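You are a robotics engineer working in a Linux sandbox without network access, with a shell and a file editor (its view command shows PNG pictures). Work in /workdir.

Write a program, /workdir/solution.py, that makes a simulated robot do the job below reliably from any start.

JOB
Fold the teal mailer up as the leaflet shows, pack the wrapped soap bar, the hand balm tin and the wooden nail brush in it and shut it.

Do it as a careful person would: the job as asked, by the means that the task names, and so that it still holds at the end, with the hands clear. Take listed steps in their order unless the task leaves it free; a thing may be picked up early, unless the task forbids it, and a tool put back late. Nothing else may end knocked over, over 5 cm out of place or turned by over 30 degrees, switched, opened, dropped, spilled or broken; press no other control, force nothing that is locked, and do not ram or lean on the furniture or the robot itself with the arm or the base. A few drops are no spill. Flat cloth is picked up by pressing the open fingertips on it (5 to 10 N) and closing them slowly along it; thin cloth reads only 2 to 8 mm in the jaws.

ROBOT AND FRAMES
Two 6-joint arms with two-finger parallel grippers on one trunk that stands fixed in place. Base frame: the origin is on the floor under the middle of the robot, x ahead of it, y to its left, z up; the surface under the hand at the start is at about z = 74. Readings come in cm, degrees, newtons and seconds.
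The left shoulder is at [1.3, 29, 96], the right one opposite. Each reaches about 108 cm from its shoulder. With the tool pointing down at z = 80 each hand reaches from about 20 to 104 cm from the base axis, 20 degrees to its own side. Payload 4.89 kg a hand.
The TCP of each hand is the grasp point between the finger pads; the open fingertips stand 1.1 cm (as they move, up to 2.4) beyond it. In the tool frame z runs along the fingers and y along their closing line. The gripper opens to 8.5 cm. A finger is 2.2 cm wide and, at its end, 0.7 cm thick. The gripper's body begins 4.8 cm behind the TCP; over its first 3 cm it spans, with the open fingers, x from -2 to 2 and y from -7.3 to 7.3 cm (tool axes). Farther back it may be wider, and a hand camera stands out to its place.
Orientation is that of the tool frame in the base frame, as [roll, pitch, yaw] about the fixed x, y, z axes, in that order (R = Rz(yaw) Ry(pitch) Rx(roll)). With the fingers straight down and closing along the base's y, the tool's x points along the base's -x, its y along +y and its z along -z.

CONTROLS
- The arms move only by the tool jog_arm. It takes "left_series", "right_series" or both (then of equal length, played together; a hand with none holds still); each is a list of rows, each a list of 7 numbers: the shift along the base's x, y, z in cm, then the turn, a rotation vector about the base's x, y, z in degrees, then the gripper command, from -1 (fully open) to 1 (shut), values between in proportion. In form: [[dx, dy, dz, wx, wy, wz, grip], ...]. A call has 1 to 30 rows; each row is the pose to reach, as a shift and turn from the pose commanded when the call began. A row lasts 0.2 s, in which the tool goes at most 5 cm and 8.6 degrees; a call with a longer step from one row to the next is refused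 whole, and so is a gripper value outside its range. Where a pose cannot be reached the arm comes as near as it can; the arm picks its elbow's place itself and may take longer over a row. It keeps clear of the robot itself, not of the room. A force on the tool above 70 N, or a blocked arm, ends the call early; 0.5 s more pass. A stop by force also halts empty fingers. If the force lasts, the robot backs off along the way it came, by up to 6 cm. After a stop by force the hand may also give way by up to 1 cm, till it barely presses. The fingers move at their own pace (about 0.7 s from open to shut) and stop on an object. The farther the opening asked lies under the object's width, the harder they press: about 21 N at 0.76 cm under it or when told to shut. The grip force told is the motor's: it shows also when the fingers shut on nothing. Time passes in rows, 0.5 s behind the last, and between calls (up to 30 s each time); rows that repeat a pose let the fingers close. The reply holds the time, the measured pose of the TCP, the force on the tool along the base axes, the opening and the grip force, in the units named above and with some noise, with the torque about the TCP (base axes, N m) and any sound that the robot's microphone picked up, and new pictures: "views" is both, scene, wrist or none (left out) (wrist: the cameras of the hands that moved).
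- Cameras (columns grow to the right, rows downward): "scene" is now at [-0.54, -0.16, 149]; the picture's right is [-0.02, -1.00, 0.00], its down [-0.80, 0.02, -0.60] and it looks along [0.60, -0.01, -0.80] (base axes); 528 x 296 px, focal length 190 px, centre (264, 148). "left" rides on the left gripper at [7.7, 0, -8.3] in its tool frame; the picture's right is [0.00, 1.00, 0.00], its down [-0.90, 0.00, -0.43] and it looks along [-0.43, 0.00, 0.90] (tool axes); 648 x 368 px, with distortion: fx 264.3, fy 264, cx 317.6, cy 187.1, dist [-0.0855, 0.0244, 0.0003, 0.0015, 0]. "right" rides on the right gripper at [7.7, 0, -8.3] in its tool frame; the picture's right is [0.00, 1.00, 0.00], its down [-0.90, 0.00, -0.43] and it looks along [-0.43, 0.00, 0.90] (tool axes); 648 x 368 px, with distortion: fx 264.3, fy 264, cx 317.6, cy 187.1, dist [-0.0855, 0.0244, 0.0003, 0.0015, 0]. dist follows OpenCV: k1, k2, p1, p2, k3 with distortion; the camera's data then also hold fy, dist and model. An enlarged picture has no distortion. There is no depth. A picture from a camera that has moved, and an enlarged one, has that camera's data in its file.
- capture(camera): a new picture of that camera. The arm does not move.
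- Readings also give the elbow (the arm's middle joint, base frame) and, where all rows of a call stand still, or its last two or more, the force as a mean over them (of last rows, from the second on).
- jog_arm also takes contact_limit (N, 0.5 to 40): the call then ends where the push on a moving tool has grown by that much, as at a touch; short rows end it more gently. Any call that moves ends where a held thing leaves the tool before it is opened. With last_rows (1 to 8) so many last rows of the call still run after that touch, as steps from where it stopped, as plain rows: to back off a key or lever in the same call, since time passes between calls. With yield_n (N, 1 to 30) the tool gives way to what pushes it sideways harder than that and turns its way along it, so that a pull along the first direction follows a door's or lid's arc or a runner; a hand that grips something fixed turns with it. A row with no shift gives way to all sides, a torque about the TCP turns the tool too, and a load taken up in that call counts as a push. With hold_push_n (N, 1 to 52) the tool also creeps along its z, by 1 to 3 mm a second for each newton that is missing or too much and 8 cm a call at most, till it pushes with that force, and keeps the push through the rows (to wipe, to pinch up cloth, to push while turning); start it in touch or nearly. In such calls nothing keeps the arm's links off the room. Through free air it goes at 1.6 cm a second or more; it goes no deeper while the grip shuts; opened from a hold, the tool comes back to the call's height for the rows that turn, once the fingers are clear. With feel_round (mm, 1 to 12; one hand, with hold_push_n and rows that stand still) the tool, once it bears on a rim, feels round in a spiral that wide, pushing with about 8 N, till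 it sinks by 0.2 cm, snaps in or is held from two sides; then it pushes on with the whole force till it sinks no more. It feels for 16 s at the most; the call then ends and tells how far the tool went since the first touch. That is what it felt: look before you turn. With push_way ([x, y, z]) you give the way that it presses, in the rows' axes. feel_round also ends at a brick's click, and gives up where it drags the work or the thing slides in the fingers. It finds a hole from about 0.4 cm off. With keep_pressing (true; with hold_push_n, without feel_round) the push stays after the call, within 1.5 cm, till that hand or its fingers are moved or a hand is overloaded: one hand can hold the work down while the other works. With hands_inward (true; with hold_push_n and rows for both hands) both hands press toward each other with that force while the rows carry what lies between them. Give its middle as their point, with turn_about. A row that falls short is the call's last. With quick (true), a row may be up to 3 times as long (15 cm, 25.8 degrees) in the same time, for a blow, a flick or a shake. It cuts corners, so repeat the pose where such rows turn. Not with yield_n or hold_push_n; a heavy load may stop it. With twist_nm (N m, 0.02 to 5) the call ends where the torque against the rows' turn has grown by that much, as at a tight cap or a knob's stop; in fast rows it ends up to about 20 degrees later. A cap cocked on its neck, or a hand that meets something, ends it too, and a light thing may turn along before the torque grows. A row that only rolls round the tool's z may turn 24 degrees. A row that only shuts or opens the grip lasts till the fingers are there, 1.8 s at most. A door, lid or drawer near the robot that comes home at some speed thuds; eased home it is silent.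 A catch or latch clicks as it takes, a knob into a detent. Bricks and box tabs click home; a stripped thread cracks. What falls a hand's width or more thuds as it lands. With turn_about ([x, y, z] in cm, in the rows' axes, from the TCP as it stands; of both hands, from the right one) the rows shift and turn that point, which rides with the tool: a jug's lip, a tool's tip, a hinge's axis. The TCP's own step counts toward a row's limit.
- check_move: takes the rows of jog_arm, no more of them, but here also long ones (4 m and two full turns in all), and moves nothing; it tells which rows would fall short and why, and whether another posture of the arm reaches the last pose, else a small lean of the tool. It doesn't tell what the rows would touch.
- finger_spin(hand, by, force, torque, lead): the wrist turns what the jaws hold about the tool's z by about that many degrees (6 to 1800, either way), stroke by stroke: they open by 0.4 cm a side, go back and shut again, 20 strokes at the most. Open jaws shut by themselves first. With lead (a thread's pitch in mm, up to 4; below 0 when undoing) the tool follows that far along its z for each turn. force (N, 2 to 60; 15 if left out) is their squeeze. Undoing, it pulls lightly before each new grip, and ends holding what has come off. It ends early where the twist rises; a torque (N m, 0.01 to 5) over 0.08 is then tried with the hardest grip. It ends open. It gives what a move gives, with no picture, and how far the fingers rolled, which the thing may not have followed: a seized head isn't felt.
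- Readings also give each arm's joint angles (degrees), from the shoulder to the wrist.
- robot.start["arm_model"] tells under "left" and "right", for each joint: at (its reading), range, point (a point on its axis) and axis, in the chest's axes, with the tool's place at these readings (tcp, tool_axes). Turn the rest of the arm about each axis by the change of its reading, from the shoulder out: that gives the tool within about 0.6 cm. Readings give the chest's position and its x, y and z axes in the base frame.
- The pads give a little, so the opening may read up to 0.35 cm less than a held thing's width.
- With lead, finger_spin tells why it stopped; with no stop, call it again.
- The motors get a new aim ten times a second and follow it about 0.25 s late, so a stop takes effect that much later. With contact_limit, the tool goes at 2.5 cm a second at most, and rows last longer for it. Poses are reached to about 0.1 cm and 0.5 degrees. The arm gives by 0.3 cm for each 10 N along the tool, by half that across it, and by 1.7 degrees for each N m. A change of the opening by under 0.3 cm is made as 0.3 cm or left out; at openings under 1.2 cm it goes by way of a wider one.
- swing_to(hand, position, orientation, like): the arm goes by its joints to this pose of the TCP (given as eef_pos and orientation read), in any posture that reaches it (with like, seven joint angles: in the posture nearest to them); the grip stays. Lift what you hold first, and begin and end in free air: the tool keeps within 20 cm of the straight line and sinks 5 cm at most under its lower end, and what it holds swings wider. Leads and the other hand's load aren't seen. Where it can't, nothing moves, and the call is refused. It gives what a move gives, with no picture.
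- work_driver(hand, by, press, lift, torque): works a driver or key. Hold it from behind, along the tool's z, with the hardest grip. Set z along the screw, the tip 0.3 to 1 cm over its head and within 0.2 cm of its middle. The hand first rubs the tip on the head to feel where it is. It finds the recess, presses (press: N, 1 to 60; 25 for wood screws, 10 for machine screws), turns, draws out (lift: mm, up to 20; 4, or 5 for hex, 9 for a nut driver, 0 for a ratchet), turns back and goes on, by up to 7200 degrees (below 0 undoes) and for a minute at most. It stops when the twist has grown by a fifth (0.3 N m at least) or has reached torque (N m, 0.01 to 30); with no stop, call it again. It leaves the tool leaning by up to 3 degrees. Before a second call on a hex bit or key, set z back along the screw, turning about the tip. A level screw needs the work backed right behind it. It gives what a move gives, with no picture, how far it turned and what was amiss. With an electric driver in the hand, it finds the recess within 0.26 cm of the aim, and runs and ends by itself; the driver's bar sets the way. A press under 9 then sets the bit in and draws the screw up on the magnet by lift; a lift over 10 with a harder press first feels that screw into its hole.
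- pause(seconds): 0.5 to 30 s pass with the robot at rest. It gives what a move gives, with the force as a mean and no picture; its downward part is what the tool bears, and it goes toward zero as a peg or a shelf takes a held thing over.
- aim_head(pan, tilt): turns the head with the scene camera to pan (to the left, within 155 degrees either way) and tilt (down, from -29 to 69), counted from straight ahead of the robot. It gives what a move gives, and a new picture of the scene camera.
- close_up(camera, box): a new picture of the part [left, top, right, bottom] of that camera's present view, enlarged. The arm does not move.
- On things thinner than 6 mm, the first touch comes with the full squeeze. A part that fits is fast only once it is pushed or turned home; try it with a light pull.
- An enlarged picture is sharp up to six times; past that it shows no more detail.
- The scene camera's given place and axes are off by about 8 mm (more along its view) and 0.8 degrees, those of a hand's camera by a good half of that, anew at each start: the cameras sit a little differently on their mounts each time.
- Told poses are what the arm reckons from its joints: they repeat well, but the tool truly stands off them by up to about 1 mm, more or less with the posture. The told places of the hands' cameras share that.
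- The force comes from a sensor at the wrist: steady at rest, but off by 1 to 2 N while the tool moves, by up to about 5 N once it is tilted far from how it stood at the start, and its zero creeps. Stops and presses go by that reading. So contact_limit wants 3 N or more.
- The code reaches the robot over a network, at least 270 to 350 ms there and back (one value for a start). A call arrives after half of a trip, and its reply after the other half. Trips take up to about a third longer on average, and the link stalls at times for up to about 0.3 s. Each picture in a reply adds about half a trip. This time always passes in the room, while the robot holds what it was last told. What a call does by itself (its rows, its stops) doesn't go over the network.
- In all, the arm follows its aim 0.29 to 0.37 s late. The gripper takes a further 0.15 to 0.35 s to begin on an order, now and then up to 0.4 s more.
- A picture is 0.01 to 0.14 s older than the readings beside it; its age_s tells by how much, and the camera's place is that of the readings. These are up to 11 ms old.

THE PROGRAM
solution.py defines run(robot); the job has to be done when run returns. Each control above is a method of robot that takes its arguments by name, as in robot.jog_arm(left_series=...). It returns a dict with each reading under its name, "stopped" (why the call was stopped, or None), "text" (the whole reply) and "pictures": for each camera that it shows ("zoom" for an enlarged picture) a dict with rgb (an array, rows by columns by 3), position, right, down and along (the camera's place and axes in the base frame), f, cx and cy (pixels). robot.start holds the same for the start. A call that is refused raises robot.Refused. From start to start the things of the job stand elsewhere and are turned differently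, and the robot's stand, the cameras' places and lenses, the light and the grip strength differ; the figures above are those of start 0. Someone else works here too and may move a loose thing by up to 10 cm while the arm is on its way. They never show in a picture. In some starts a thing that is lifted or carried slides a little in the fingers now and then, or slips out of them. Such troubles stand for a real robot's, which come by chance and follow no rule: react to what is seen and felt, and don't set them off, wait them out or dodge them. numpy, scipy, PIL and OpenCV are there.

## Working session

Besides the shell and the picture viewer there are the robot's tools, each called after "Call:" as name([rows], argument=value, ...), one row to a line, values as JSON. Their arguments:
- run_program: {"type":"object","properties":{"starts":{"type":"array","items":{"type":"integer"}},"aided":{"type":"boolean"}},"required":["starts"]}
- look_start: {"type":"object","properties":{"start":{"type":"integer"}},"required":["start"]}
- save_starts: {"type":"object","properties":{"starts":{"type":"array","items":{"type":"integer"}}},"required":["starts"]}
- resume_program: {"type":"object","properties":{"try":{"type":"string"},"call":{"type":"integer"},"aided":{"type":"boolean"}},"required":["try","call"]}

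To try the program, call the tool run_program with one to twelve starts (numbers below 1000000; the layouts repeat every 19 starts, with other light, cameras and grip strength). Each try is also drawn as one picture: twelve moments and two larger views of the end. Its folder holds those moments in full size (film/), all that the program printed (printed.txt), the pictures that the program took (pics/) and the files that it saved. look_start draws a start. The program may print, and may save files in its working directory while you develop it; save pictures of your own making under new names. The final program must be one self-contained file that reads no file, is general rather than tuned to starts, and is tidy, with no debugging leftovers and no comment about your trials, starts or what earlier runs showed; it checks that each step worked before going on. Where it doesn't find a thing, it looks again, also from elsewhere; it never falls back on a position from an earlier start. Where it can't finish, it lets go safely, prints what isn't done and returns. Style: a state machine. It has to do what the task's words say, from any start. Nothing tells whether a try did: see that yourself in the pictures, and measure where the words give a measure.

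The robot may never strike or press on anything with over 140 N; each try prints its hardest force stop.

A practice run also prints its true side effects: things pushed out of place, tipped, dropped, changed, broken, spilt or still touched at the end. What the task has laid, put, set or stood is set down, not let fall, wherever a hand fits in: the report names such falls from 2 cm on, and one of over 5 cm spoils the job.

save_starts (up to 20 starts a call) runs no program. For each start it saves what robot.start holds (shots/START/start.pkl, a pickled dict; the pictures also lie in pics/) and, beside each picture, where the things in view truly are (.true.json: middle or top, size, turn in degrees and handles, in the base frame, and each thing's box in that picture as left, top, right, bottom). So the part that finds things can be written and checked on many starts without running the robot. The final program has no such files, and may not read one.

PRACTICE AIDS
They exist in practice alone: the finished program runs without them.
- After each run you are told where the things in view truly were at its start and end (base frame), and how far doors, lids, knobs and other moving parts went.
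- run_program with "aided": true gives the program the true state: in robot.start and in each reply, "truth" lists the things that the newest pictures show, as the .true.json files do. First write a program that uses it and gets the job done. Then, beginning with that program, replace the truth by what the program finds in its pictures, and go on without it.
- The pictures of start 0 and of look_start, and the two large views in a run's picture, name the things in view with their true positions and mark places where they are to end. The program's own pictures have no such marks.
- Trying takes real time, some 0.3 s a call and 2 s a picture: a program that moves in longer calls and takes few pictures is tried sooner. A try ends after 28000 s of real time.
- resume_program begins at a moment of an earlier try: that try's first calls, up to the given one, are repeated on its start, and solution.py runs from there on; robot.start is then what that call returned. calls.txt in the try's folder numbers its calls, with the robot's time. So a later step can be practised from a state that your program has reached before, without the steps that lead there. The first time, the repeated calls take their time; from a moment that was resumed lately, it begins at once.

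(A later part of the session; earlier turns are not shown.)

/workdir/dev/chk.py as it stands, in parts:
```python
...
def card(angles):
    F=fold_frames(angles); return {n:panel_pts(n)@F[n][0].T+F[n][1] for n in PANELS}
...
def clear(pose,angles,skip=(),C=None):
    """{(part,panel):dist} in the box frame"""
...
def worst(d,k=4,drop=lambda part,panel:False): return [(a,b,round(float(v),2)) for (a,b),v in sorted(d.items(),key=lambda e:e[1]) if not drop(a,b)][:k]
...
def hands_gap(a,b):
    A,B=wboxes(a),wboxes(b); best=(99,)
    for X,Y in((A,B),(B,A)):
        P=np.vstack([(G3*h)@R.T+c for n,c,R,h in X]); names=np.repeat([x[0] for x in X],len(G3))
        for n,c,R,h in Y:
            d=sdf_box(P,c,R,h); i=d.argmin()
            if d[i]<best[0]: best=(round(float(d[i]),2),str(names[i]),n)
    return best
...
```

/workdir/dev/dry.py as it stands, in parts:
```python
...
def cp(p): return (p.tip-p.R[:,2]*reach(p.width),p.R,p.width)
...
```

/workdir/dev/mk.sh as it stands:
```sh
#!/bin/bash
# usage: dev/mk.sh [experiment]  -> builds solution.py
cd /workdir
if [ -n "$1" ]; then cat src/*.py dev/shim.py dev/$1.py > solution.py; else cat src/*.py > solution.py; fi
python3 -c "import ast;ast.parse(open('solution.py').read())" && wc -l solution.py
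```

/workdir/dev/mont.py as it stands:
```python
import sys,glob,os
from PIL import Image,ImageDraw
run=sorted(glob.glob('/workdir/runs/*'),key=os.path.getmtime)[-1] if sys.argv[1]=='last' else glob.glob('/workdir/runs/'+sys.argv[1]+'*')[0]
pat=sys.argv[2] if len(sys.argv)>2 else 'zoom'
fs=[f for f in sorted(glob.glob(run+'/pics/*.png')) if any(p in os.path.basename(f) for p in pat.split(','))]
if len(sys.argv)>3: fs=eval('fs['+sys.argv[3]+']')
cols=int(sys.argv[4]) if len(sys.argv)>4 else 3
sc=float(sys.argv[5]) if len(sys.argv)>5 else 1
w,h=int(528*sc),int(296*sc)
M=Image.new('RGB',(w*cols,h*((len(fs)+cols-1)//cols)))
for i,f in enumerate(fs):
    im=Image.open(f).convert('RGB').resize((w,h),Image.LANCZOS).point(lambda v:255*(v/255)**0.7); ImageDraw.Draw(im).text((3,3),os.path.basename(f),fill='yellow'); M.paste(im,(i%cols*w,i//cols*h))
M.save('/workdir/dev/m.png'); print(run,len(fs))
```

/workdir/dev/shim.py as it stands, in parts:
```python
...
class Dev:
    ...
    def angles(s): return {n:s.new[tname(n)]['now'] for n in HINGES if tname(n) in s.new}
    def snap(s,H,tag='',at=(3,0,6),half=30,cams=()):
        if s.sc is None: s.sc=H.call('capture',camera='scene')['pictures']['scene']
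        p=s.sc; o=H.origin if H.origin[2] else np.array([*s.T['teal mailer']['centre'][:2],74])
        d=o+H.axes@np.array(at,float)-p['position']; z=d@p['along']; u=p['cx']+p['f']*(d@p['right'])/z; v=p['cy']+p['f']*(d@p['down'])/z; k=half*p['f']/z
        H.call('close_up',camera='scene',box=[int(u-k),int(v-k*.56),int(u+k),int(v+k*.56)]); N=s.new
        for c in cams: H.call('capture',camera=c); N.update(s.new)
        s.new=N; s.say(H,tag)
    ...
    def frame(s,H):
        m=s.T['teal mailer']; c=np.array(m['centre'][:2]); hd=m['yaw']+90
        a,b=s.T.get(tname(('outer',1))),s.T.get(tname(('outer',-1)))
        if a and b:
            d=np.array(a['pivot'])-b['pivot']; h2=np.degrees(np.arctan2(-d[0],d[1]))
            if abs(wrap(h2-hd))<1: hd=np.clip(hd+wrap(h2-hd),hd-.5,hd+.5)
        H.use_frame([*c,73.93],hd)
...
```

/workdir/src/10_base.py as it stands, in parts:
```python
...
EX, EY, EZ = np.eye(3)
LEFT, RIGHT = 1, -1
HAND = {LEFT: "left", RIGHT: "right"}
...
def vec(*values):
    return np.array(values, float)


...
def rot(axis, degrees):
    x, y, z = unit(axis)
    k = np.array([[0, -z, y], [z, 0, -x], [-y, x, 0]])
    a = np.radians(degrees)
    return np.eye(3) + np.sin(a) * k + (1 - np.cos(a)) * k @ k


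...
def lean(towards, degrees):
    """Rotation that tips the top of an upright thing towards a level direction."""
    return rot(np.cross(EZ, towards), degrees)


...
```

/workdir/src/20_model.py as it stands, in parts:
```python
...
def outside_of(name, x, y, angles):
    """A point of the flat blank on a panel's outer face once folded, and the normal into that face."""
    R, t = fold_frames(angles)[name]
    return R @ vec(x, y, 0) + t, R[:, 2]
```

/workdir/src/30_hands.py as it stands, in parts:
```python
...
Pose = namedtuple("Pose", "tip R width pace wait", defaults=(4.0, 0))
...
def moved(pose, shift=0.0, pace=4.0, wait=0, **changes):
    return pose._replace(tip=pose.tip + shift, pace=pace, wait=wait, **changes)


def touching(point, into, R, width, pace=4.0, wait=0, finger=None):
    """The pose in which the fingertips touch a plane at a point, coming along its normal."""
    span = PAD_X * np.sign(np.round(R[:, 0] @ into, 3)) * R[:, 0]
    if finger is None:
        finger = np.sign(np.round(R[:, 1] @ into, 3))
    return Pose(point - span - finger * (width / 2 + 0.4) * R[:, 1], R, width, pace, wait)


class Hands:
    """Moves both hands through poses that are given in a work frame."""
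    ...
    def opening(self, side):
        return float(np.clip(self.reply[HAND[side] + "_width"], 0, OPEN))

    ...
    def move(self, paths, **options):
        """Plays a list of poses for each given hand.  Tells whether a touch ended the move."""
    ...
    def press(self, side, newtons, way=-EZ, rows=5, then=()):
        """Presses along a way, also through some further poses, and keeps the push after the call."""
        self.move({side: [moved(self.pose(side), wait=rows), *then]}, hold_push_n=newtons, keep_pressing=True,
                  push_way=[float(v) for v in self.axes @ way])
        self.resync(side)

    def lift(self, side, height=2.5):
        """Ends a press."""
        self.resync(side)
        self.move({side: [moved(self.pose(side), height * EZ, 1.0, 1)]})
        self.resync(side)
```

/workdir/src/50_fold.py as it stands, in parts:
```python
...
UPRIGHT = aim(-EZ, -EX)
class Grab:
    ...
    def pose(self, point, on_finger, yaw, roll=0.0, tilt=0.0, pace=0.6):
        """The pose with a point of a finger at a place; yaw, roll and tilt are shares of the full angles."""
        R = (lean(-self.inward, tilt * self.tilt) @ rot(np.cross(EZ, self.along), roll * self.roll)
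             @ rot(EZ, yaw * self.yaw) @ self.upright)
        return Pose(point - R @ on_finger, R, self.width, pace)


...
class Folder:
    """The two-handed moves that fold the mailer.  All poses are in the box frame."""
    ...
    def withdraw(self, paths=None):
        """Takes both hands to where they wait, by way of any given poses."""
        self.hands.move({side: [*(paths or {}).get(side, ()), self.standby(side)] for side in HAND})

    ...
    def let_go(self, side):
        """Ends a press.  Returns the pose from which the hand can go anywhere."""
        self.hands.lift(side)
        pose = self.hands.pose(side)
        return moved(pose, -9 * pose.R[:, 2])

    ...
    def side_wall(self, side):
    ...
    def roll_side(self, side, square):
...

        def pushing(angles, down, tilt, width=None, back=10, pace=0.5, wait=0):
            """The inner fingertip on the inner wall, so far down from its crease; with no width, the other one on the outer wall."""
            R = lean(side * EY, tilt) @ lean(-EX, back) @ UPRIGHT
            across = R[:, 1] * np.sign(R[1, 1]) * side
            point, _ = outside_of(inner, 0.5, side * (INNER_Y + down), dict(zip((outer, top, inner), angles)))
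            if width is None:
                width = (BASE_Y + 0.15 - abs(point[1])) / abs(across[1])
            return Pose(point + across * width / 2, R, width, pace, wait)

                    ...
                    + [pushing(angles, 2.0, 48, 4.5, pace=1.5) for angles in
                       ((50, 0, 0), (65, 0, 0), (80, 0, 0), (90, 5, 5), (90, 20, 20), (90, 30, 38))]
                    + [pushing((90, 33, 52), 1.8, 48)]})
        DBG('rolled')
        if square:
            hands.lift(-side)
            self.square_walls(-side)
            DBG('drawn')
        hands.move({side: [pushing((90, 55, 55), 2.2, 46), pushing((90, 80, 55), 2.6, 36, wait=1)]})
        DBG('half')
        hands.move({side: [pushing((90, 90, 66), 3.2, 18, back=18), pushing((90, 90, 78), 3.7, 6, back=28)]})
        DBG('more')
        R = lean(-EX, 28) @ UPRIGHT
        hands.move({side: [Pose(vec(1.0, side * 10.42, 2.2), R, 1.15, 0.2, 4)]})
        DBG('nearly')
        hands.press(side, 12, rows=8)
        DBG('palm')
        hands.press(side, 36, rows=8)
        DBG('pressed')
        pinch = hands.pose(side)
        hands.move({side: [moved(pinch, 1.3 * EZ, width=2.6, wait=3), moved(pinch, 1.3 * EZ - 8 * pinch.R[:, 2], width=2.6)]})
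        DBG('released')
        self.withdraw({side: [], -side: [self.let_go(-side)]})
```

```bash
cd /workdir && head -18 runs/044_start12/printed.txt | cut -c1-170; python3 dev/mont.py last zoom,left 7:15 4 0.95
```

```text
[2 t=201]  L [51.6 15.4 85. ] F[ 0.  1. -0.] w2.0 R [53.2 -0.1 74.4] F[-7. -5. 34.] w0.0
       front=75 back=72 fearL=86 bearL=86 wingL=23 outerL=80 topL=7 innerL=6 fearR=78 bearR=77 [53.5, 2.9, 74.1] -88.0 0
[6 t=212] rolled L [0.6 9.7 6.5] F[-0. -0.  8.] w3.5 R [-0.3 -3.   0.5] F[-7. -4. 35.] w0.0
       front=74 back=72 fearL=107 bearL=108 wingL=23 outerL=94 topL=49 innerL=13 fearR=78 bearR=77 [53.5, 2.9, 74.1] -88.0 0
[10 t=218] over ears L [0.6 9.7 6.5] F[-2. -1.  8.] w3.5 R [ -0.  -11.3   7.3] F[-1. -1. -0.] w8.4
       fearL=107 bearL=109 wingL=23 outerL=94 topL=51 innerL=12 fearR=78 bearR=77 [53.6, 2.9, 74.1] -88.0 0
[14 t=225] drawn L [0.6 9.8 6.3] F[0. 3. 4.] w3.4 R [ -0.1 -11.2   6.1] F[-4. -0.  8.] w4.8
       fearL=90 bearL=90 wingL=23 outerL=90 topL=65 innerL=9 fearR=79 bearR=78 [53.6, 2.9, 74.1] -88.0 0
[17 t=229] half L [0.7 9.6 4.2] F[-0. -0.  4.] w3.4 R [ -0.1 -11.2   6.1] F[-3.  1.  8.] w4.8
       fearL=90 bearL=90 wingL=23 outerL=90 topL=78 innerL=57 fearR=79 bearR=78 [53.6, 2.9, 74.1] -88.0 0
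      # 18 STOP stopped in row 4 (right hand): the held thing left the tool; the commanded pose is now the measured one
[21 t=234] more L [0.6 9.9 3.6] F[ 2. -6. 15.] w2.1 R [  0.  -11.2   6.1] F[-1. -0.  7.] w4.8
       fearL=90 bearL=90 wingL=23 outerL=90 topL=99 innerL=62 fearR=80 bearR=77 [53.6, 2.8, 74.1] -88.0 0
[24 t=238] nearly L [0.8 9.9 3.6] F[-10.  -7.  35.] w2.1 R [ -0.  -11.3   6.1] F[-1. -0.  8.] w4.8
       fearL=90 bearL=90 wingL=23 outerL=89 topL=98 innerL=63 fearR=78 bearR=77 [53.7, 2.8, 74.1] -88.0 0
[27 t=242] palm L [ 0.9 10.1  3.6] F[-4. -7. 15.] w2.0 R [ -0.  -11.2   6.1] F[-1.  0.  8.] w4.8
       fearL=90 bearL=90 wingL=23 outerL=89 topL=96 innerL=66 fearR=78 bearR=76 [53.8, 3.0, 74.1] -88.0 0
[30 t=246] pressed L [ 0.9 10.1  3.7] F[-6. -4. 33.] w2.0 R [ -0.1 -11.2   6.1] F[-1.  0.  8.] w4.8
/workdir/runs/044_start12 8
```

View /workdir/dev/m.png

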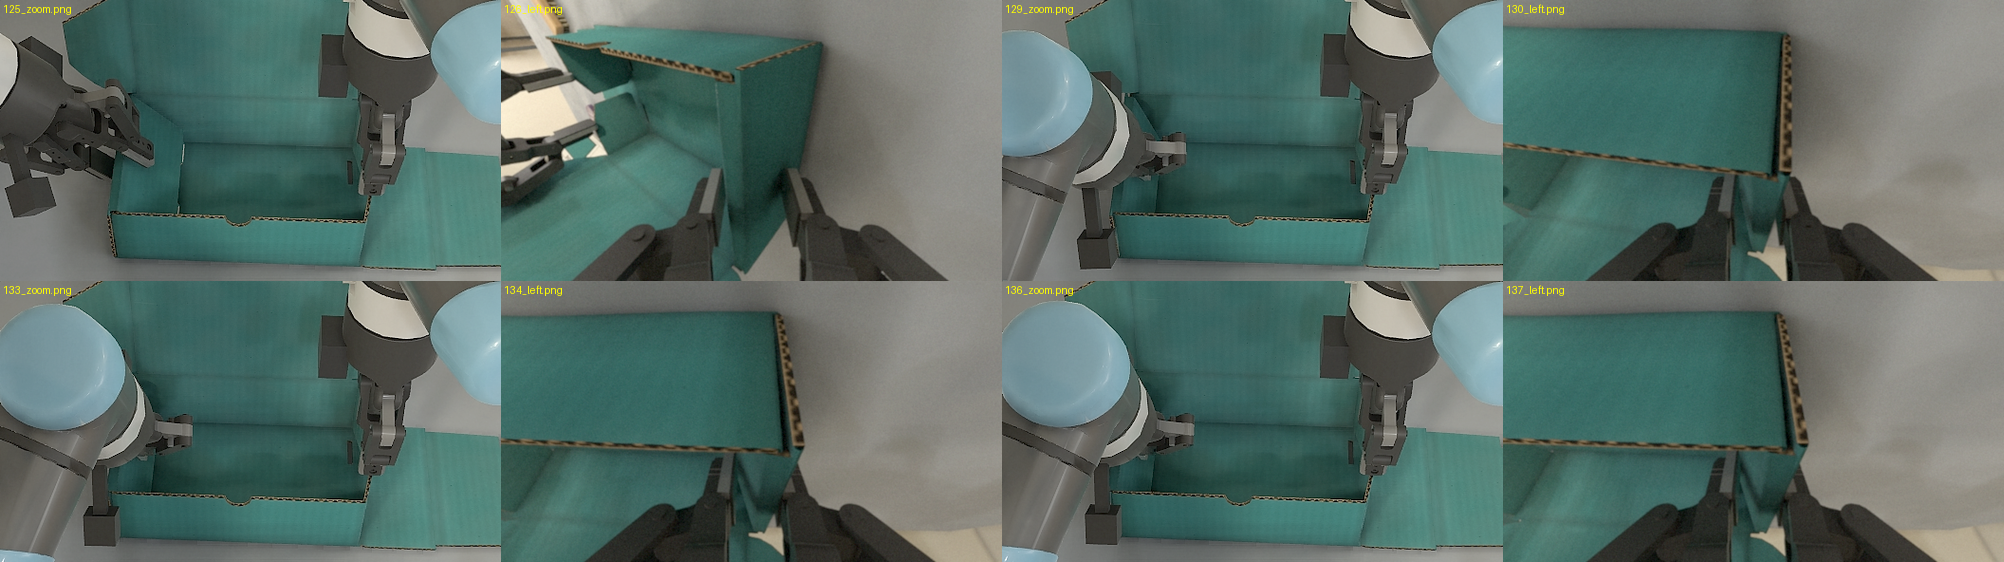

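```bash
cd /workdir
python3 - <<'E'
s=open('src/50_fold.py').read()
a=s.index("        hands.move({side: [pushing((90, 55, 55)"); b=s.index("        DBG('nearly')")
s=s[:a]+'''        hands.move({side: [pushing((90, 55, 55), 2.4, 46), pushing((90, 78, 57), 3.3, 36), pushing((90, 82, 72), 4.2, 20, back=20, wait=1)]})
        DBG('half')
        hands.move({side: [pushing((90, 78, 89), 4.1, 8, back=28), pushing((90, 70, 108), 4.0, 0, 1.15, 28, 0.25, 4)]})
'''+s[b:]
open('src/50_fold.py','w').write(s)
E
cat > dev/x1.py <<'E'
def run(robot):
    global DBG
    D=Dev(robot); H=Hands(D); H.width={LEFT:2.0,RIGHT:0.0}; D.snap(H); D.frame(H); F=Folder(H)
    DBG=lambda tag='',**k: D.snap(H,tag,cams=['left'],half=22)
    p=H.pose(LEFT); H.move({LEFT:[moved(p,vec(0,4,-1)),moved(p,vec(0,8,-3)),moved(p,vec(0,13,-2))]})
    F.roll_side(LEFT,True); DBG('L wall'); D.frame(H)
    if D.angles()['outer',1]<85: return
    DBG=lambda tag='',**k: D.snap(H,tag,cams=['right'],half=22)
    F.side_wall(RIGHT); F.roll_side(RIGHT,False); DBG('R wall')
E
dev/mk.sh x1
```

```text
577 solution.py
```

Call:
resume_program(try="034_start12", call=77, aided=true)

```text
start 12: the program crashed; ended at 261 s after 36 calls; force stops 1, the hardest at 70 N; side effects: gift box is still touched; picture: runs/045_start12/film.png
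truly, at the start (base frame, cm): teal mailer middle [53.2, 3.0, 74.1], turned -87.0 degrees; wrapped soap bar middle [43.5, 34.6, 75.0], turned -22.0 degrees; teal mailer inside top [53.6, 3.0, 74.3], turned -87.0 degrees; hand balm tin middle [64.5, -27.9, 74.9], turned 95.0 degrees; wooden nail brush middle [45.6, -28.2, 75.0], turned -145.0 degrees; teal mailer left inner wall middle [52.1, 24.2, 74.1], turned to 0.0 degrees (shut 90.0, open 0.0); teal mailer left wall top middle [52.2, 20.7, 74.1], turned to 0.0 degrees (shut 90.0, open 0.0); teal mailer left back ear middle [62.2, 17.0, 74.1], turned to 0.0 degrees (shut 90.0, open 0.0); teal mailer left outer wall middle [52.4, 17.1, 74.1], turned to 0.0 degrees (shut 90.0, open 0.0); teal mailer left lid wing middle [72.3, 16.2, 74.1], turned to 0.0 degrees (shut 90.0, open 0.0); teal mailer left front ear middle [42.7, 16.0, 74.1], turned to -0.0 degrees (shut 90.0, open 0.0); teal mailer right inner wall middle [54.3, -18.2, 74.1], turned to 0.0 degrees (shut 90.0, open 0.0); leaflet middle [87.0, -32.5, 87.3], turned -94.0 degrees; teal mailer right wall top middle [54.1, -14.7, 74.1], turned to 0.0 degrees (shut 90.0, open 0.0); teal mailer back wall middle [63.1, 3.5, 74.1], turned to -0.0 degrees (shut 90.0, open 0.0); teal mailer right outer wall middle [53.9, -11.1, 74.1], turned to 0.0 degrees (shut 90.0, open 0.0)
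truly, at the end (base frame, cm): teal mailer middle [53.9, 2.9, 74.1], turned -86.0 degrees; wrapped soap bar middle [43.5, 34.6, 75.0], turned -22.0 degrees; teal mailer inside top [54.3, 2.9, 74.3], turned -86.0 degrees; hand balm tin middle [64.5, -27.9, 74.9], turned 95.0 degrees; wooden nail brush middle [45.6, -28.2, 75.0], turned -145.0 degrees; teal mailer right inner wall middle [55.5, -18.2, 74.2], turned to 0.2 degrees (shut 90.0, open 0.0); teal mailer left inner wall middle [53.1, 13.0, 77.7], turned to 108.8 degrees (shut 90.0, open 0.0); teal mailer left outer wall middle [53.1, 13.7, 77.4], turned to 89.8 degrees (shut 90.0, open 0.0); teal mailer front wall middle [47.3, 2.4, 77.4], turned to 91.3 degrees (shut 90.0, open 0.0); teal mailer left wall top middle [53.1, 13.4, 80.8], turned to 70.2 degrees (shut 90.0, open 0.0); teal mailer back wall middle [60.9, 3.4, 77.4], turned to 83.7 degrees (shut 90.0, open 0.0); teal mailer right wall top middle [55.2, -14.7, 74.2], turned to -0.2 degrees (shut 90.0, open 0.0); teal mailer right outer wall middle [55.0, -11.1, 74.2], turned to 0.2 degrees (shut 90.0, open 0.0); teal mailer lid middle [61.9, 3.5, 87.1], turned to 0.3 degrees (shut 90.0, open 0.0); teal mailer left lid wing middle [60.1, 15.4, 87.3], turned to 22.6 degrees (shut 90.0, open 0.0); teal mailer right front ear middle [51.1, -8.5, 77.2], turned to 76.5 degrees (shut 90.0, open 0.0)
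truly, parts that move: teal mailer left inner wall turns from 90 (shut) to 0 (open) degrees: 0 at the start, 0 to 110.6 on the way, 108.8 at the end; teal mailer left wall top turns from 90 (shut) to 0 (open) degrees: 0 at the start, 0 to 79.9 on the way, 70.2 at the end; teal mailer left back ear turns from 90 (shut) to 0 (open) degrees: 0 at the start, 0 to 109.2 on the way, 89.6 at the end; teal mailer left outer wall turns from 90 (shut) to 0 (open) degrees: 0 at the start, 0 to 94.6 on the way, 89.8 at the end; teal mailer left lid wing turns from 90 (shut) to 0 (open) degrees: 0 at the start, 0 to 22.7 on the way, 22.6 at the end; teal mailer left front ear turns from 90 (shut) to 0 (open) degrees: -0 at the start, -0 to 107.5 on the way, 89.6 at the end; teal mailer right inner wall turns from 90 (shut) to 0 (open) degrees: 0 at the start, 0 to 0.2 on the way, 0.2 at the end; teal mailer right wall top turns from 90 (shut) to 0 (open) degrees: 0 at the start, -0.3 to 0 on the way, -0.2 at the end
-2.  2.] w3.0 R [  0.  -11.2   6.1] F[-3. -1.  8.] w4.9
       fearL=90 bearL=89 wingL=23 outerL=89 topL=80 innerL=77 fearR=81 bearR=77 [54.0, 2.7, 74.2] -86.0 0
[22 t=236] nearly L [ 0.5 10.4  2.9] F[ 0. -4.  2.] w1.1 R [  0.1 -11.2   6.2] F[-1.  0.  8.] w4.9
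       fearL=90 bearL=90 wingL=23 outerL=90 topL=69 innerL=111 fearR=78 bearR=77 [54.0, 2.9, 74.2] -86.0 0
[25 t=240] palm L [ 0.6 10.5  2.6] F[-1. -2. 10.] w1.0 R [  0.  -11.2   6.2] F[-1.  0.  7.] w4.9
       fearL=90 bearL=90 wingL=23 outerL=90 topL=69 innerL=111 fearR=78 bearR=77 [54.0, 2.9, 74.1] -86.0 0
[28 t=244] pressed L [ 0.5 10.5  1.1] F[-1. -0. 26.] w1.0 R [ -0.  -11.2   6.2] F[-1. -0.  7.] w4.9
       front=91 fearL=90 bearL=90 wingL=23 outerL=90 topL=71 innerL=109 fearR=78 bearR=77 [53.9, 2.9, 74.1] -86.0 0
[31 t=249] released L [-3.2 10.4  8.2] F[-1. -1.  2.] w2.6 R [  0.  -11.2   6.2] F[-1. -0.  8.] w4.9
       fearL=90 bearL=90 wingL=23 outerL=90 topL=70 innerL=109 fearR=78 bearR=77 [53.9, 2.9, 74.1] -86.0 0
[35 t=256] L wall L [-6.1 26.9 18.7] F[-0. -1.  0.] w0.0 R [ -6. -27.  20.] F[-0.  1. -0.] w0.0
       fearL=90 bearL=90 wingL=23 outerL=90 topL=70 innerL=109 fearR=76 [53.9, 2.9, 74.1] -86.0 0
      # 36 STOP stopped in row 16 (left hand): the force on the tool passed its limit at 70 N (the readings are from after the stop); the commanded pose is now the measured one
Traceback (most recent call last):
  File "solution.py", line 577, in run
    F.side_wall(RIGHT); F.roll_side(RIGHT,False); DBG('R wall')
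    ~~~~~~~~~~~^^^^^^^
  File "solution.py", line 468, in side_wall
    self.hold_down(-side, self.on_base(-side), 34, [moved(grab.hover, 12 * EZ), moved(grab.hover, wait=1)])
    ~~~~~~~~~~~~~~^^^^^^^^^^^^^^^^^^^^^^^^^^^^^^^^^^^^^^^^^^^^^^^^^^^^^^^^^^^^^^^^^^^^^^^^^^^^^^^^^^^^^^^^^
  File "solution.py", line 352, in hold_down
    hands.move({hand: path for hand, path in paths.items() if path})
    ~~~~~~~~~~^^^^^^^^^^^^^^^^^^^^^^^^^^^^^^^^^^^^^^^^^^^^^^^^^^^^^^
  File "solution.py", line 261, in move
    raise Setback(f"a move ended early: {stopped or 'out of reach'}")
<run_path>.Setback: a move ended early: stopped in row 16 (left hand): the force on the tool passed its limit at 70 N (the readings are from after the stop); the commanded pose is now the measured one
```

```bash
cd /workdir && head -20 $(ls -d runs/* | tail -1)/printed.txt | cut -c1-150 | tail -12
```

```text
       fearL=90 bearL=90 wingL=23 outerL=90 topL=63 innerL=8 fearR=79 bearR=77 [53.9, 2.9, 74.1] -86.0 0
      # 16 STOP stopped in row 11 (left hand): the held thing left the tool; the commanded pose is now the measured one
[19 t=232] half L [0.5 9.6 2.5] F[-1. -2.  2.] w3.0 R [  0.  -11.2   6.1] F[-3. -1.  8.] w4.9
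       fearL=90 bearL=89 wingL=23 outerL=89 topL=80 innerL=77 fearR=81 bearR=77 [54.0, 2.7, 74.2] -86.0 0
[22 t=236] nearly L [ 0.5 10.4  2.9] F[ 0. -4.  2.] w1.1 R [  0.1 -11.2   6.2] F[-1.  0.  8.] w4.9
       fearL=90 bearL=90 wingL=23 outerL=90 topL=69 innerL=111 fearR=78 bearR=77 [54.0, 2.9, 74.2] -86.0 0
[25 t=240] palm L [ 0.6 10.5  2.6] F[-1. -2. 10.] w1.0 R [  0.  -11.2   6.2] F[-1.  0.  7.] w4.9
       fearL=90 bearL=90 wingL=23 outerL=90 topL=69 innerL=111 fearR=78 bearR=77 [54.0, 2.9, 74.1] -86.0 0
[28 t=244] pressed L [ 0.5 10.5  1.1] F[-1. -0. 26.] w1.0 R [ -0.  -11.2   6.2] F[-1. -0.  7.] w4.9
       front=91 fearL=90 bearL=90 wingL=23 outerL=90 topL=71 innerL=109 fearR=78 bearR=77 [53.9, 2.9, 74.1] -86.0 0
[31 t=249] released L [-3.2 10.4  8.2] F[-1. -1.  2.] w2.6 R [  0.  -11.2   6.2] F[-1. -0.  8.] w4.9
       fearL=90 bearL=90 wingL=23 outerL=90 topL=70 innerL=109 fearR=78 bearR=77 [53.9, 2.9, 74.1] -86.0 0
```

```bash
cd /workdir && cat dev/chk.py | head -60
```

```text
"""offline clearance checker / renderer (dev only)"""
import sys,os,glob,numpy as np,cv2
sys.path.insert(0,'/workdir/dev')
import kin
np.set_printoptions(precision=2,suppress=True,linewidth=200)
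def load(upto='99'):
    ns={}
    exec(compile(''.join(open(f).read() for f in sorted(glob.glob('/workdir/src/*.py')) if os.path.basename(f)[:2]<=upto),'src','exec'),ns); return ns
S=load('39'); globals().update({k:v for k,v in S.items() if not k.startswith('__')})
def _tipz(w):
    a=3.7-(8.53-w)/2; return 1.1+np.sqrt(5.75**2-a*a)-4.4
def gboxes(w):
    t=_tipz(w); B=[]
    def bx(n,x,y,z): B.append((n,np.array([np.mean(x),np.mean(y),np.mean(z)]),np.eye(3),np.abs([np.diff(x)[0],np.diff(y)[0],np.diff(z)[0]])/2))
    def bar(n,hx,a,b,r,s):
        a=np.array([0,s*a[0],a[1]]);b=np.array([0,s*b[0],b[1]]); d=unit(b-a); B.append((n,(a+b)/2,np.c_[EX,np.cross(d,EX),d],np.array([hx,r,np.linalg.norm(b-a)/2+r*.5])))
    for s in(1,-1):
        h=w/2
        bx('pad',(-1.1,1.1),(s*h,s*(h+.65)),(t-3.75,t))
        bx('backing',(-.75,.75),(s*h,s*(h+1.3)),(t-3.75,t-.7))
        bar('follower',1.1,(h+.7,t-1.2),(h+2.45,t-5.1),.6,s)
        bar('spring',1.95,(h+.8,t-4.6),(1.3,-7.9),.6,s)
        bar('coupler',1.1,(h+2.45,t-5.1),(5.6+1.1*w/8.5,-6.6-2.2*w/8.5),.6,s)
        bar('driver',1.1,(5.6+1.1*w/8.5,-6.6-2.2*w/8.5),(3,-8.5),.6,s)
    bx('palm',(-2,2),(-3.75,3.75),(-7.8,-4.85)); bx('body',(-3.1,3.1),(-3.75,3.75),(-10.2,-7.8))
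    bx('base',(-3.5,3.5),(-3.5,3.5),(-20,-10.2)); bx('xbox',(-6,-3.5),(-1.8,1.8),(-11.5,-7.6))
    bx('cam',(6.3,9.8),(-2.4,2.4),(-12.3,-7.8)); bx('mount',(3,8),(-1.5,1.5),(-13.5,-11))
    return B
def sdf_box(P,c,R,h):
    q=np.abs((P-c)@R)-h; return np.linalg.norm(np.maximum(q,0),axis=1)+np.minimum(q.max(1),0)
_pts={}
def panel_pts(n):
    if n not in _pts:
        o=np.array(PANELS[n].outline,np.float32); P=[]
        for a,b in zip(o,np.roll(o,-1,0)): P+=list(np.linspace(a,b,int(np.linalg.norm(b-a)/.3)+2))
        lo,hi=o.min(0),o.max(0)
        P+=[(x,y) for x in np.arange(lo[0],hi[0],.5) for y in np.arange(lo[1],hi[1],.5) if cv2.pointPolygonTest(o,(float(x),float(y)),False)>0]
        _pts[n]=np.c_[np.array(P),np.full(len(P),CARD/2)]
    return _pts[n]
def card(angles):
    F=fold_frames(angles); return {n:panel_pts(n)@F[n][0].T+F[n][1] for n in PANELS}
CORN=np.array([[i,j,k] for i in(-1,1) for j in(-1,1) for k in(-1,1)])
def wboxes(pose):
    p,R,w=pose; return [(n,p+R@c,R@Q,h) for n,c,Q,h in gboxes(w)]
def clear(pose,angles,skip=(),C=None):
    """{(part,panel):dist} in the box frame"""
    C=C or card(angles); out={}
    for n,c,R,h in wboxes(pose):
        for k,P in C.items():
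            if k in skip: continue
            d=sdf_box(P,c,R,h).min()-CARD/2; out[n,k]=min(out.get((n,k),99),d)
        out[n,'table']=min(out.get((n,'table'),99),((CORN*h)@R.T+c)[:,2].min())
    return out
def worst(d,k=4,drop=lambda part,panel:False): return [(a,b,round(float(v),2)) for (a,b),v in sorted(d.items(),key=lambda e:e[1]) if not drop(a,b)][:k]
G3=np.array([[i,j,k] for i in(-1,0,1) for j in(-1,0,1) for k in(-1,-.5,0,.5,1)])
def hands_gap(a,b):
    A,B=wboxes(a),wboxes(b); best=(99,)
    for X,Y in((A,B),(B,A)):
        P=np.vstack([(G3*h)@R.T+c for n,c,R,h in X]); names=np.repeat([x[0] for x in X],len(G3))
        for n,c,R,h in Y:
```

```bash
cd /workdir && cat > dev/t4.py <<'E'
from dry import *
import itertools
an={'front':88,'back':88,('wing',1):23,('outer',1):90,('top',1):70,('inner',1):110,('front ear',-1):78,('back ear',-1):78,('front ear',1):90,('back ear',1):90}
C=card(an); res=[]
for back,x0 in((20,-1.5),(28,-1.0),(20,-2.5)):
  L=cp(Pose(vec(x0,10.42,2.9),lean(-EX,back)@UPRIGHT,1.1)); print(back,x0,worst(clear(L,an,C=C),3,lambda a,b:isinstance(b,tuple) and b[0]!='wing'))
  res=[]
  for ly,lx,sp,x in itertools.product((35,45),(0,8),(0,45,90,-45,-90),(2,3,4)):
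    R=lean(-EX,lx)@lean(-EY,ly)@rot(EZ,sp)@UPRIGHT
    P=cp(touching(vec(x,10.4,7.05),-EZ,R,0.0)); g=hands_gap(L,P); w=worst(clear(P,an,C=C),1,lambda a,b:isinstance(b,tuple) and b[0]!='wing')[0]
    res.append((round(min(g[0],w[2]),1),ly,lx,sp,x,g,w))
  for r in sorted(res,reverse=True)[:4]: print('  ',r)
E
cd dev && python3 t4.py
```

```text
20 -1.5 [('spring', 'front', 1.68), ('pad', 'base', 2.22), ('palm', 'front', 2.51)]
   (-0.5, 45, 8, 90, 2, (-0.37, 'driver', 'coupler'), ('coupler', 'lid', -0.46))
   (-0.5, 45, 8, 0, 4, (1.27, 'driver', 'cam'), ('base', 'lid', -0.49))
   (-0.5, 45, 8, -90, 2, (-0.37, 'driver', 'coupler'), ('coupler', 'lid', -0.46))
   (-0.5, 45, 0, 0, 4, (1.53, 'palm', 'xbox'), ('base', 'lid', -0.5))
28 -1.0 [('spring', 'front', 1.34), ('palm', 'front', 1.78), ('pad', 'base', 2.08)]
   (-0.4, 45, 8, 45, 2, (-0.36, 'coupler', 'xbox'), ('coupler', 'lid', -0.02))
   (-0.5, 45, 8, 90, 2, (0.11, 'body', 'coupler'), ('coupler', 'lid', -0.46))
   (-0.5, 45, 8, 0, 4, (1.48, 'driver', 'cam'), ('base', 'lid', -0.49))
   (-0.5, 45, 8, -90, 2, (0.11, 'body', 'coupler'), ('coupler', 'lid', -0.46))
20 -2.5 [('spring', 'front', 0.74), ('follower', 'front', 1.59), ('coupler', 'front', 1.59)]
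   (-0.5, 45, 8, 90, 2, (0.13, 'coupler', 'driver'), ('coupler', 'lid', -0.46))
   (-0.5, 45, 8, 45, 2, (-0.49, 'coupler', 'xbox'), ('coupler', 'lid', -0.02))
   (-0.5, 45, 8, 0, 4, (1.17, 'driver', 'cam'), ('base', 'lid', -0.49))
   (-0.5, 45, 8, -90, 2, (0.13, 'coupler', 'driver'), ('coupler', 'lid', -0.46))
```

```bash
cd /workdir
python3 - <<'E'
s=open('src/50_fold.py').read()
a=s.index("        hands.move({side: [pushing((90, 55, 55)")
s=s[:a]+'''        pinch = pushing((90, 70, 108), 4.0, 0, 1.15, 0.25, 4)
        hands.move({side: [pushing((90, 55, 55), 2.4, 46), pushing((90, 80, 55), 3.3, 36), pushing((90, 84, 70), 4.2, 20),
                           pushing((90, 78, 89), 4.1, 8), pinch]})
        DBG('nearly')
        seated = moved(pinch, -1.6 * EZ, 0.2, 3)
        hands.move({side: [seated]})
        DBG('seated')
        strip = Pose(vec(0, side * 10.5, 7.05), pinch.R, 0.0)
        hands.move({side: [moved(seated, 0.7 * EZ, 0.3, 2, width=2.6), moved(strip, 2.5 * EZ, 2.0, width=2.6), moved(strip, 2.5 * EZ, wait=3)]})
        DBG('released')
        hands.move({side: [moved(strip, 0.5 * EZ, 1.0)]})
        hands.press(side, 34, rows=12)
        DBG('pressed')
        self.withdraw({hand: [self.let_go(hand)] for hand in HAND})
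'''
s=s.replace("width=None, back=10, pace=0.5, wait=0","width=None, pace=0.5, wait=0").replace("lean(-EX, back) @ UPRIGHT","lean(-EX, 10) @ UPRIGHT").replace("outside_of(inner, 0.5,","outside_of(inner, -0.5,")
open('src/50_fold.py','w').write(s)
E
dev/mk.sh x1
```

```text
579 solution.py
```

Call:
resume_program(try="034_start12", call=77, aided=true)

```text
start 12: the program crashed; ended at 263 s after 33 calls; force stops 1, the hardest at 96 N; side effects: gift box left side is still touched; gift box left inner is still touched; picture: runs/046_start12/film.png
truly, at the start (base frame, cm): teal mailer middle [53.2, 3.0, 74.1], turned -87.0 degrees; wrapped soap bar middle [43.5, 34.6, 75.0], turned -22.0 degrees; teal mailer inside top [53.6, 3.0, 74.3], turned -87.0 degrees; hand balm tin middle [64.5, -27.9, 74.9], turned 95.0 degrees; wooden nail brush middle [45.6, -28.2, 75.0], turned -145.0 degrees; teal mailer left inner wall middle [52.1, 24.2, 74.1], turned to 0.0 degrees (shut 90.0, open 0.0); teal mailer left wall top middle [52.2, 20.7, 74.1], turned to 0.0 degrees (shut 90.0, open 0.0); teal mailer left back ear middle [62.2, 17.0, 74.1], turned to 0.0 degrees (shut 90.0, open 0.0); teal mailer left outer wall middle [52.4, 17.1, 74.1], turned to 0.0 degrees (shut 90.0, open 0.0); teal mailer left lid wing middle [72.3, 16.2, 74.1], turned to 0.0 degrees (shut 90.0, open 0.0); teal mailer left front ear middle [42.7, 16.0, 74.1], turned to -0.0 degrees (shut 90.0, open 0.0); teal mailer right inner wall middle [54.3, -18.2, 74.1], turned to 0.0 degrees (shut 90.0, open 0.0); leaflet middle [87.0, -32.5, 87.3], turned -94.0 degrees; teal mailer right wall top middle [54.1, -14.7, 74.1], turned to 0.0 degrees (shut 90.0, open 0.0);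 teal mailer back wall middle [63.1, 3.5, 74.1], turned to -0.0 degrees (shut 90.0, open 0.0); teal mailer right outer wall middle [53.9, -11.1, 74.1], turned to 0.0 degrees (shut 90.0, open 0.0)
truly, at the end (base frame, cm): teal mailer middle [35.8, 24.4, 75.0], turned 179.0 degrees; wrapped soap bar middle [43.5, 34.8, 75.0], turned -20.0 degrees; teal mailer inside top [35.8, 24.0, 75.1], turned 179.0 degrees; hand balm tin middle [64.5, -27.9, 74.9], turned 95.0 degrees; wooden nail brush middle [45.6, -28.2, 75.0], turned -145.0 degrees; teal mailer left wall top middle [46.1, 24.2, 81.9], turned to 68.5 degrees (shut 90.0, open 0.0); teal mailer left inner wall middle [45.8, 24.3, 78.8], turned to 111.5 degrees (shut 90.0, open 0.0); teal mailer left outer wall middle [46.5, 24.3, 78.6], turned to 90.0 degrees (shut 90.0, open 0.0); teal mailer left front ear middle [46.2, 28.3, 78.8], turned to 89.6 degrees (shut 90.0, open 0.0); teal mailer left lid wing middle [47.3, 16.9, 88.4], turned to 22.6 degrees (shut 90.0, open 0.0); teal mailer front wall middle [35.7, 31.4, 78.3], turned to 83.5 degrees (shut 90.0, open 0.0); teal mailer back wall middle [35.6, 17.3, 78.2], turned to 83.5 degrees (shut 90.0, open 0.0); teal mailer lid middle [35.3, 16.1, 87.8], turned to -0.6 degrees (shut 90.0, open 0.0); teal mailer tuck flap middle [35.0, 14.8, 97.1], turned to -0.0 degrees (shut 90.0, open 0.0); teal mailer right front ear middle [24.5, 28.6, 78.1], turned to 77.1 degrees (shut 90.0, open 0.0); teal mailer right back ear middle [24.4, 20.4, 78.1], turned to 76.4 degrees (shut 90.0, open 0.0)
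truly, parts that move: teal mailer left inner wall turns from 90 (shut) to 0 (open) degrees: 0 at the start, 0 to 111.5 on the way, 111.5 at the end; teal mailer left wall top turns from 90 (shut) to 0 (open) degrees: 0 at the start, 0 to 96.4 on the way, 68.5 at the end; teal mailer left back ear turns from 90 (shut) to 0 (open) degrees: 0 at the start, 0 to 109 on the way, 89.7 at the end; teal mailer left outer wall turns from 90 (shut) to 0 (open) degrees: 0 at the start, 0 to 94.9 on the way, 90 at the end; teal mailer left lid wing turns from 90 (shut) to 0 (open) degrees: 0 at the start, 0 to 22.7 on the way, 22.6 at the end; teal mailer left front ear turns from 90 (shut) to 0 (open) degrees: -0 at the start, -0 to 107.2 on the way, 89.6 at the end; teal mailer right inner wall turns from 90 (shut) to 0 (open) degrees: 0 at the start, 0 to 0 on the way, 0 at the end; teal mailer right wall top turns from 90 (shut) to 0 (open) degrees: 0 at the start, -0.3 to 0 on the way, -0 at the end
] w4.9
       fearL=90 bearL=90 wingL=23 outerL=90 topL=64 innerL=9 fearR=79 bearR=77 [53.6, 2.9, 74.1] -88.0 0
[17 t=231] nearly L [-0.4 10.4  3. ] F[ 0. -4.  2.] w2.2 R [ -0.  -11.2   5.9] F[-1. -1.  7.] w4.9
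       fearL=90 bearL=90 wingL=23 outerL=89 topL=96 innerL=66 fearR=74 bearR=73 outerR=1 [53.5, 3.4, 74.3] -88.0 1
[20 t=235] seated L [-0.3 10.4  2.7] F[-6.  3. 37.] w2.2 R [  0.  -11.3   5.9] F[-1. -2.  8.] w4.9
       fearL=90 bearL=90 wingL=23 outerL=89 topL=94 innerL=70 fearR=72 bearR=71 outerR=1 [53.5, 3.4, 74.1] -88.0 0
[23 t=241] released L [ 0.1 10.6  9.5] F[-0.  3.  1.] w1.1 R [  0.1 -11.3   5.7] F[-0. -2.  8.] w4.8
       fearL=90 bearL=90 wingL=23 outerL=90 topL=86 innerL=79 fearR=71 bearR=70 outerR=9 [53.7, 4.1, 75.8] -89.0 9
[27 t=247] pressed L [ 0.2 10.5  6.3] F[-2.  7. 26.] w1.1 R [  0.1 -11.2   5.7] F[-0. -1.  8.] w5.0
       fearL=90 bearL=90 wingL=23 outerL=89 topL=89 innerL=75 fearR=78 bearR=78 outerR=1 [53.8, 2.9, 74.1] -89.0 0
[32 t=257] L wall L [-6. 27. 20.] F[-0. -1. -1.] w1.0 R [ -6.  -27.1  20. ] F[-1. -0. -0.] w0.0
       front=84 back=84 lid=-1 fearL=90 bearL=90 wingL=23 outerL=89 topL=75 innerL=96 fearR=78 [45.8, 20.1, 86.2] -90.0 13
      # 33 STOP stopped in row 16 (left hand): the force on the tool passed its limit at 96 N (the readings are from after the stop); the commanded pose is now the measured one
Traceback (most recent call last):
  File "solution.py", line 579, in run
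    F.side_wall(RIGHT); F.roll_side(RIGHT,False); DBG('R wall')
    ~~~~~~~~~~~^^^^^^^
  File "solution.py", line 468, in side_wall
    self.hold_down(-side, self.on_base(-side), 34, [moved(grab.hover, 12 * EZ), moved(grab.hover, wait=1)])
    ~~~~~~~~~~~~~~^^^^^^^^^^^^^^^^^^^^^^^^^^^^^^^^^^^^^^^^^^^^^^^^^^^^^^^^^^^^^^^^^^^^^^^^^^^^^^^^^^^^^^^^^
  File "solution.py", line 352, in hold_down
    hands.move({hand: path for hand, path in paths.items() if path})
    ~~~~~~~~~~^^^^^^^^^^^^^^^^^^^^^^^^^^^^^^^^^^^^^^^^^^^^^^^^^^^^^^
  File "solution.py", line 261, in move
    raise Setback(f"a move ended early: {stopped or 'out of reach'}")
<run_path>.Setback: a move ended early: stopped in row 16 (left hand): the force on the tool passed its limit at 96 N (the readings are from after the stop); the commanded pose is now the measured one
```

```bash
cd /workdir && cut -c1-150 $(ls -d runs/* | tail -1)/printed.txt | sed -n '9,30p'
```

```text
[17 t=231] nearly L [-0.4 10.4  3. ] F[ 0. -4.  2.] w2.2 R [ -0.  -11.2   5.9] F[-1. -1.  7.] w4.9
       fearL=90 bearL=90 wingL=23 outerL=89 topL=96 innerL=66 fearR=74 bearR=73 outerR=1 [53.5, 3.4, 74.3] -88.0 1
[20 t=235] seated L [-0.3 10.4  2.7] F[-6.  3. 37.] w2.2 R [  0.  -11.3   5.9] F[-1. -2.  8.] w4.9
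       fearL=90 bearL=90 wingL=23 outerL=89 topL=94 innerL=70 fearR=72 bearR=71 outerR=1 [53.5, 3.4, 74.1] -88.0 0
[23 t=241] released L [ 0.1 10.6  9.5] F[-0.  3.  1.] w1.1 R [  0.1 -11.3   5.7] F[-0. -2.  8.] w4.8
       fearL=90 bearL=90 wingL=23 outerL=90 topL=86 innerL=79 fearR=71 bearR=70 outerR=9 [53.7, 4.1, 75.8] -89.0 9
[27 t=247] pressed L [ 0.2 10.5  6.3] F[-2.  7. 26.] w1.1 R [  0.1 -11.2   5.7] F[-0. -1.  8.] w5.0
       fearL=90 bearL=90 wingL=23 outerL=89 topL=89 innerL=75 fearR=78 bearR=78 outerR=1 [53.8, 2.9, 74.1] -89.0 0
[32 t=257] L wall L [-6. 27. 20.] F[-0. -1. -1.] w1.0 R [ -6.  -27.1  20. ] F[-1. -0. -0.] w0.0
       front=84 back=84 lid=-1 fearL=90 bearL=90 wingL=23 outerL=89 topL=75 innerL=96 fearR=78 [45.8, 20.1, 86.2] -90.0 13
      # 33 STOP stopped in row 16 (left hand): the force on the tool passed its limit at 96 N (the readings are from after the stop); the commanded po
Traceback (most recent call last):
  File "solution.py", line 579, in run
    F.side_wall(RIGHT); F.roll_side(RIGHT,False); DBG('R wall')
    ~~~~~~~~~~~^^^^^^^
  File "solution.py", line 468, in side_wall
    self.hold_down(-side, self.on_base(-side), 34, [moved(grab.hover, 12 * EZ), moved(grab.hover, wait=1)])
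    ~~~~~~~~~~~~~~^^^^^^^^^^^^^^^^^^^^^^^^^^^^^^^^^^^^^^^^^^^^^^^^^^^^^^^^^^^^^^^^^^^^^^^^^^^^^^^^^^^^^^^^^
```

```bash
cd /workdir
python3 - <<'E'
s=open('src/50_fold.py').read()
a=s.index("        pinch = pushing((90, 70, 108)")
s=s[:a]+'''        hands.move({side: [pushing((90, 72, 24), 2.0, 46), pushing((90, 68, 26), 5.6, 38, pace=1.0)]})
        DBG('out')
        hands.move({side: [pushing((90, 66, 40), 5.45, 32, pace=1.0), pushing((90, 66, 55), 5.3, 25, pace=1.0),
                           pushing((90, 67, 69), 5.15, 18, pace=1.0), pushing((90, 68, 82), 5.0, 12, pace=1.0)]})
        DBG('half')
        pinch = pushing((90, 70, 108), 4.5, 0, 1.15, 0.25, 4)
        hands.move({side: [pushing((90, 70, 98), 4.75, 3), pinch]})
        DBG('nearly')
        if hands.opening(side) < 1.5:
            hands.move({side: [moved(pinch, -1.4 * EZ, 0.2, 3)]})
        DBG('seated')
        hands.move({side: [moved(pinch, 0.0, 0.3, 3, width=6.0), moved(pinch, 8 * EZ, 2.0, width=6.0)]})
        DBG('released')
        self.withdraw({side: [moved(pinch, 13 * EZ, width=6.0)], -side: [self.let_go(-side)]})

    def press_home(self, side):
        """Presses on a rolled side wall to drive its tabs into their slots."""
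        strip = Pose(vec(0, side * 10.5, 7.05), lean(-EX, 10) @ UPRIGHT, 0.0)
        self.hands.move({side: [moved(strip, 7 * EZ), moved(strip, 0.6 * EZ, 1.5)]})
        self.hands.press(side, 34, rows=12)
        DBG('pressed')
        self.withdraw({side: [self.let_go(side)]})
'''
open('src/50_fold.py','w').write(s)
E
cat > dev/x1.py <<'E'
def run(robot):
    global DBG
    D=Dev(robot); H=Hands(D); H.width={LEFT:2.0,RIGHT:0.0}; D.snap(H); D.frame(H); F=Folder(H)
    DBG=lambda tag='',**k: D.snap(H,tag,cams=['left'],half=22)
    p=H.pose(LEFT); H.move({LEFT:[moved(p,vec(0,4,-1)),moved(p,vec(0,8,-3)),moved(p,vec(0,13,-2))]})
    F.roll_side(LEFT,True); DBG('L wall'); D.frame(H)
    if D.angles()['outer',1]<85: return
    F.press_home(LEFT); DBG('L home'); D.frame(H)
    DBG=lambda tag='',**k: D.snap(H,tag,cams=['right'],half=22)
    F.side_wall(RIGHT); F.roll_side(RIGHT,False); DBG('R wall'); D.frame(H)
    if D.angles()['outer',-1]<85: return
    F.press_home(RIGHT); DBG('R home')
E
dev/mk.sh x1
```

```text
590 solution.py
```

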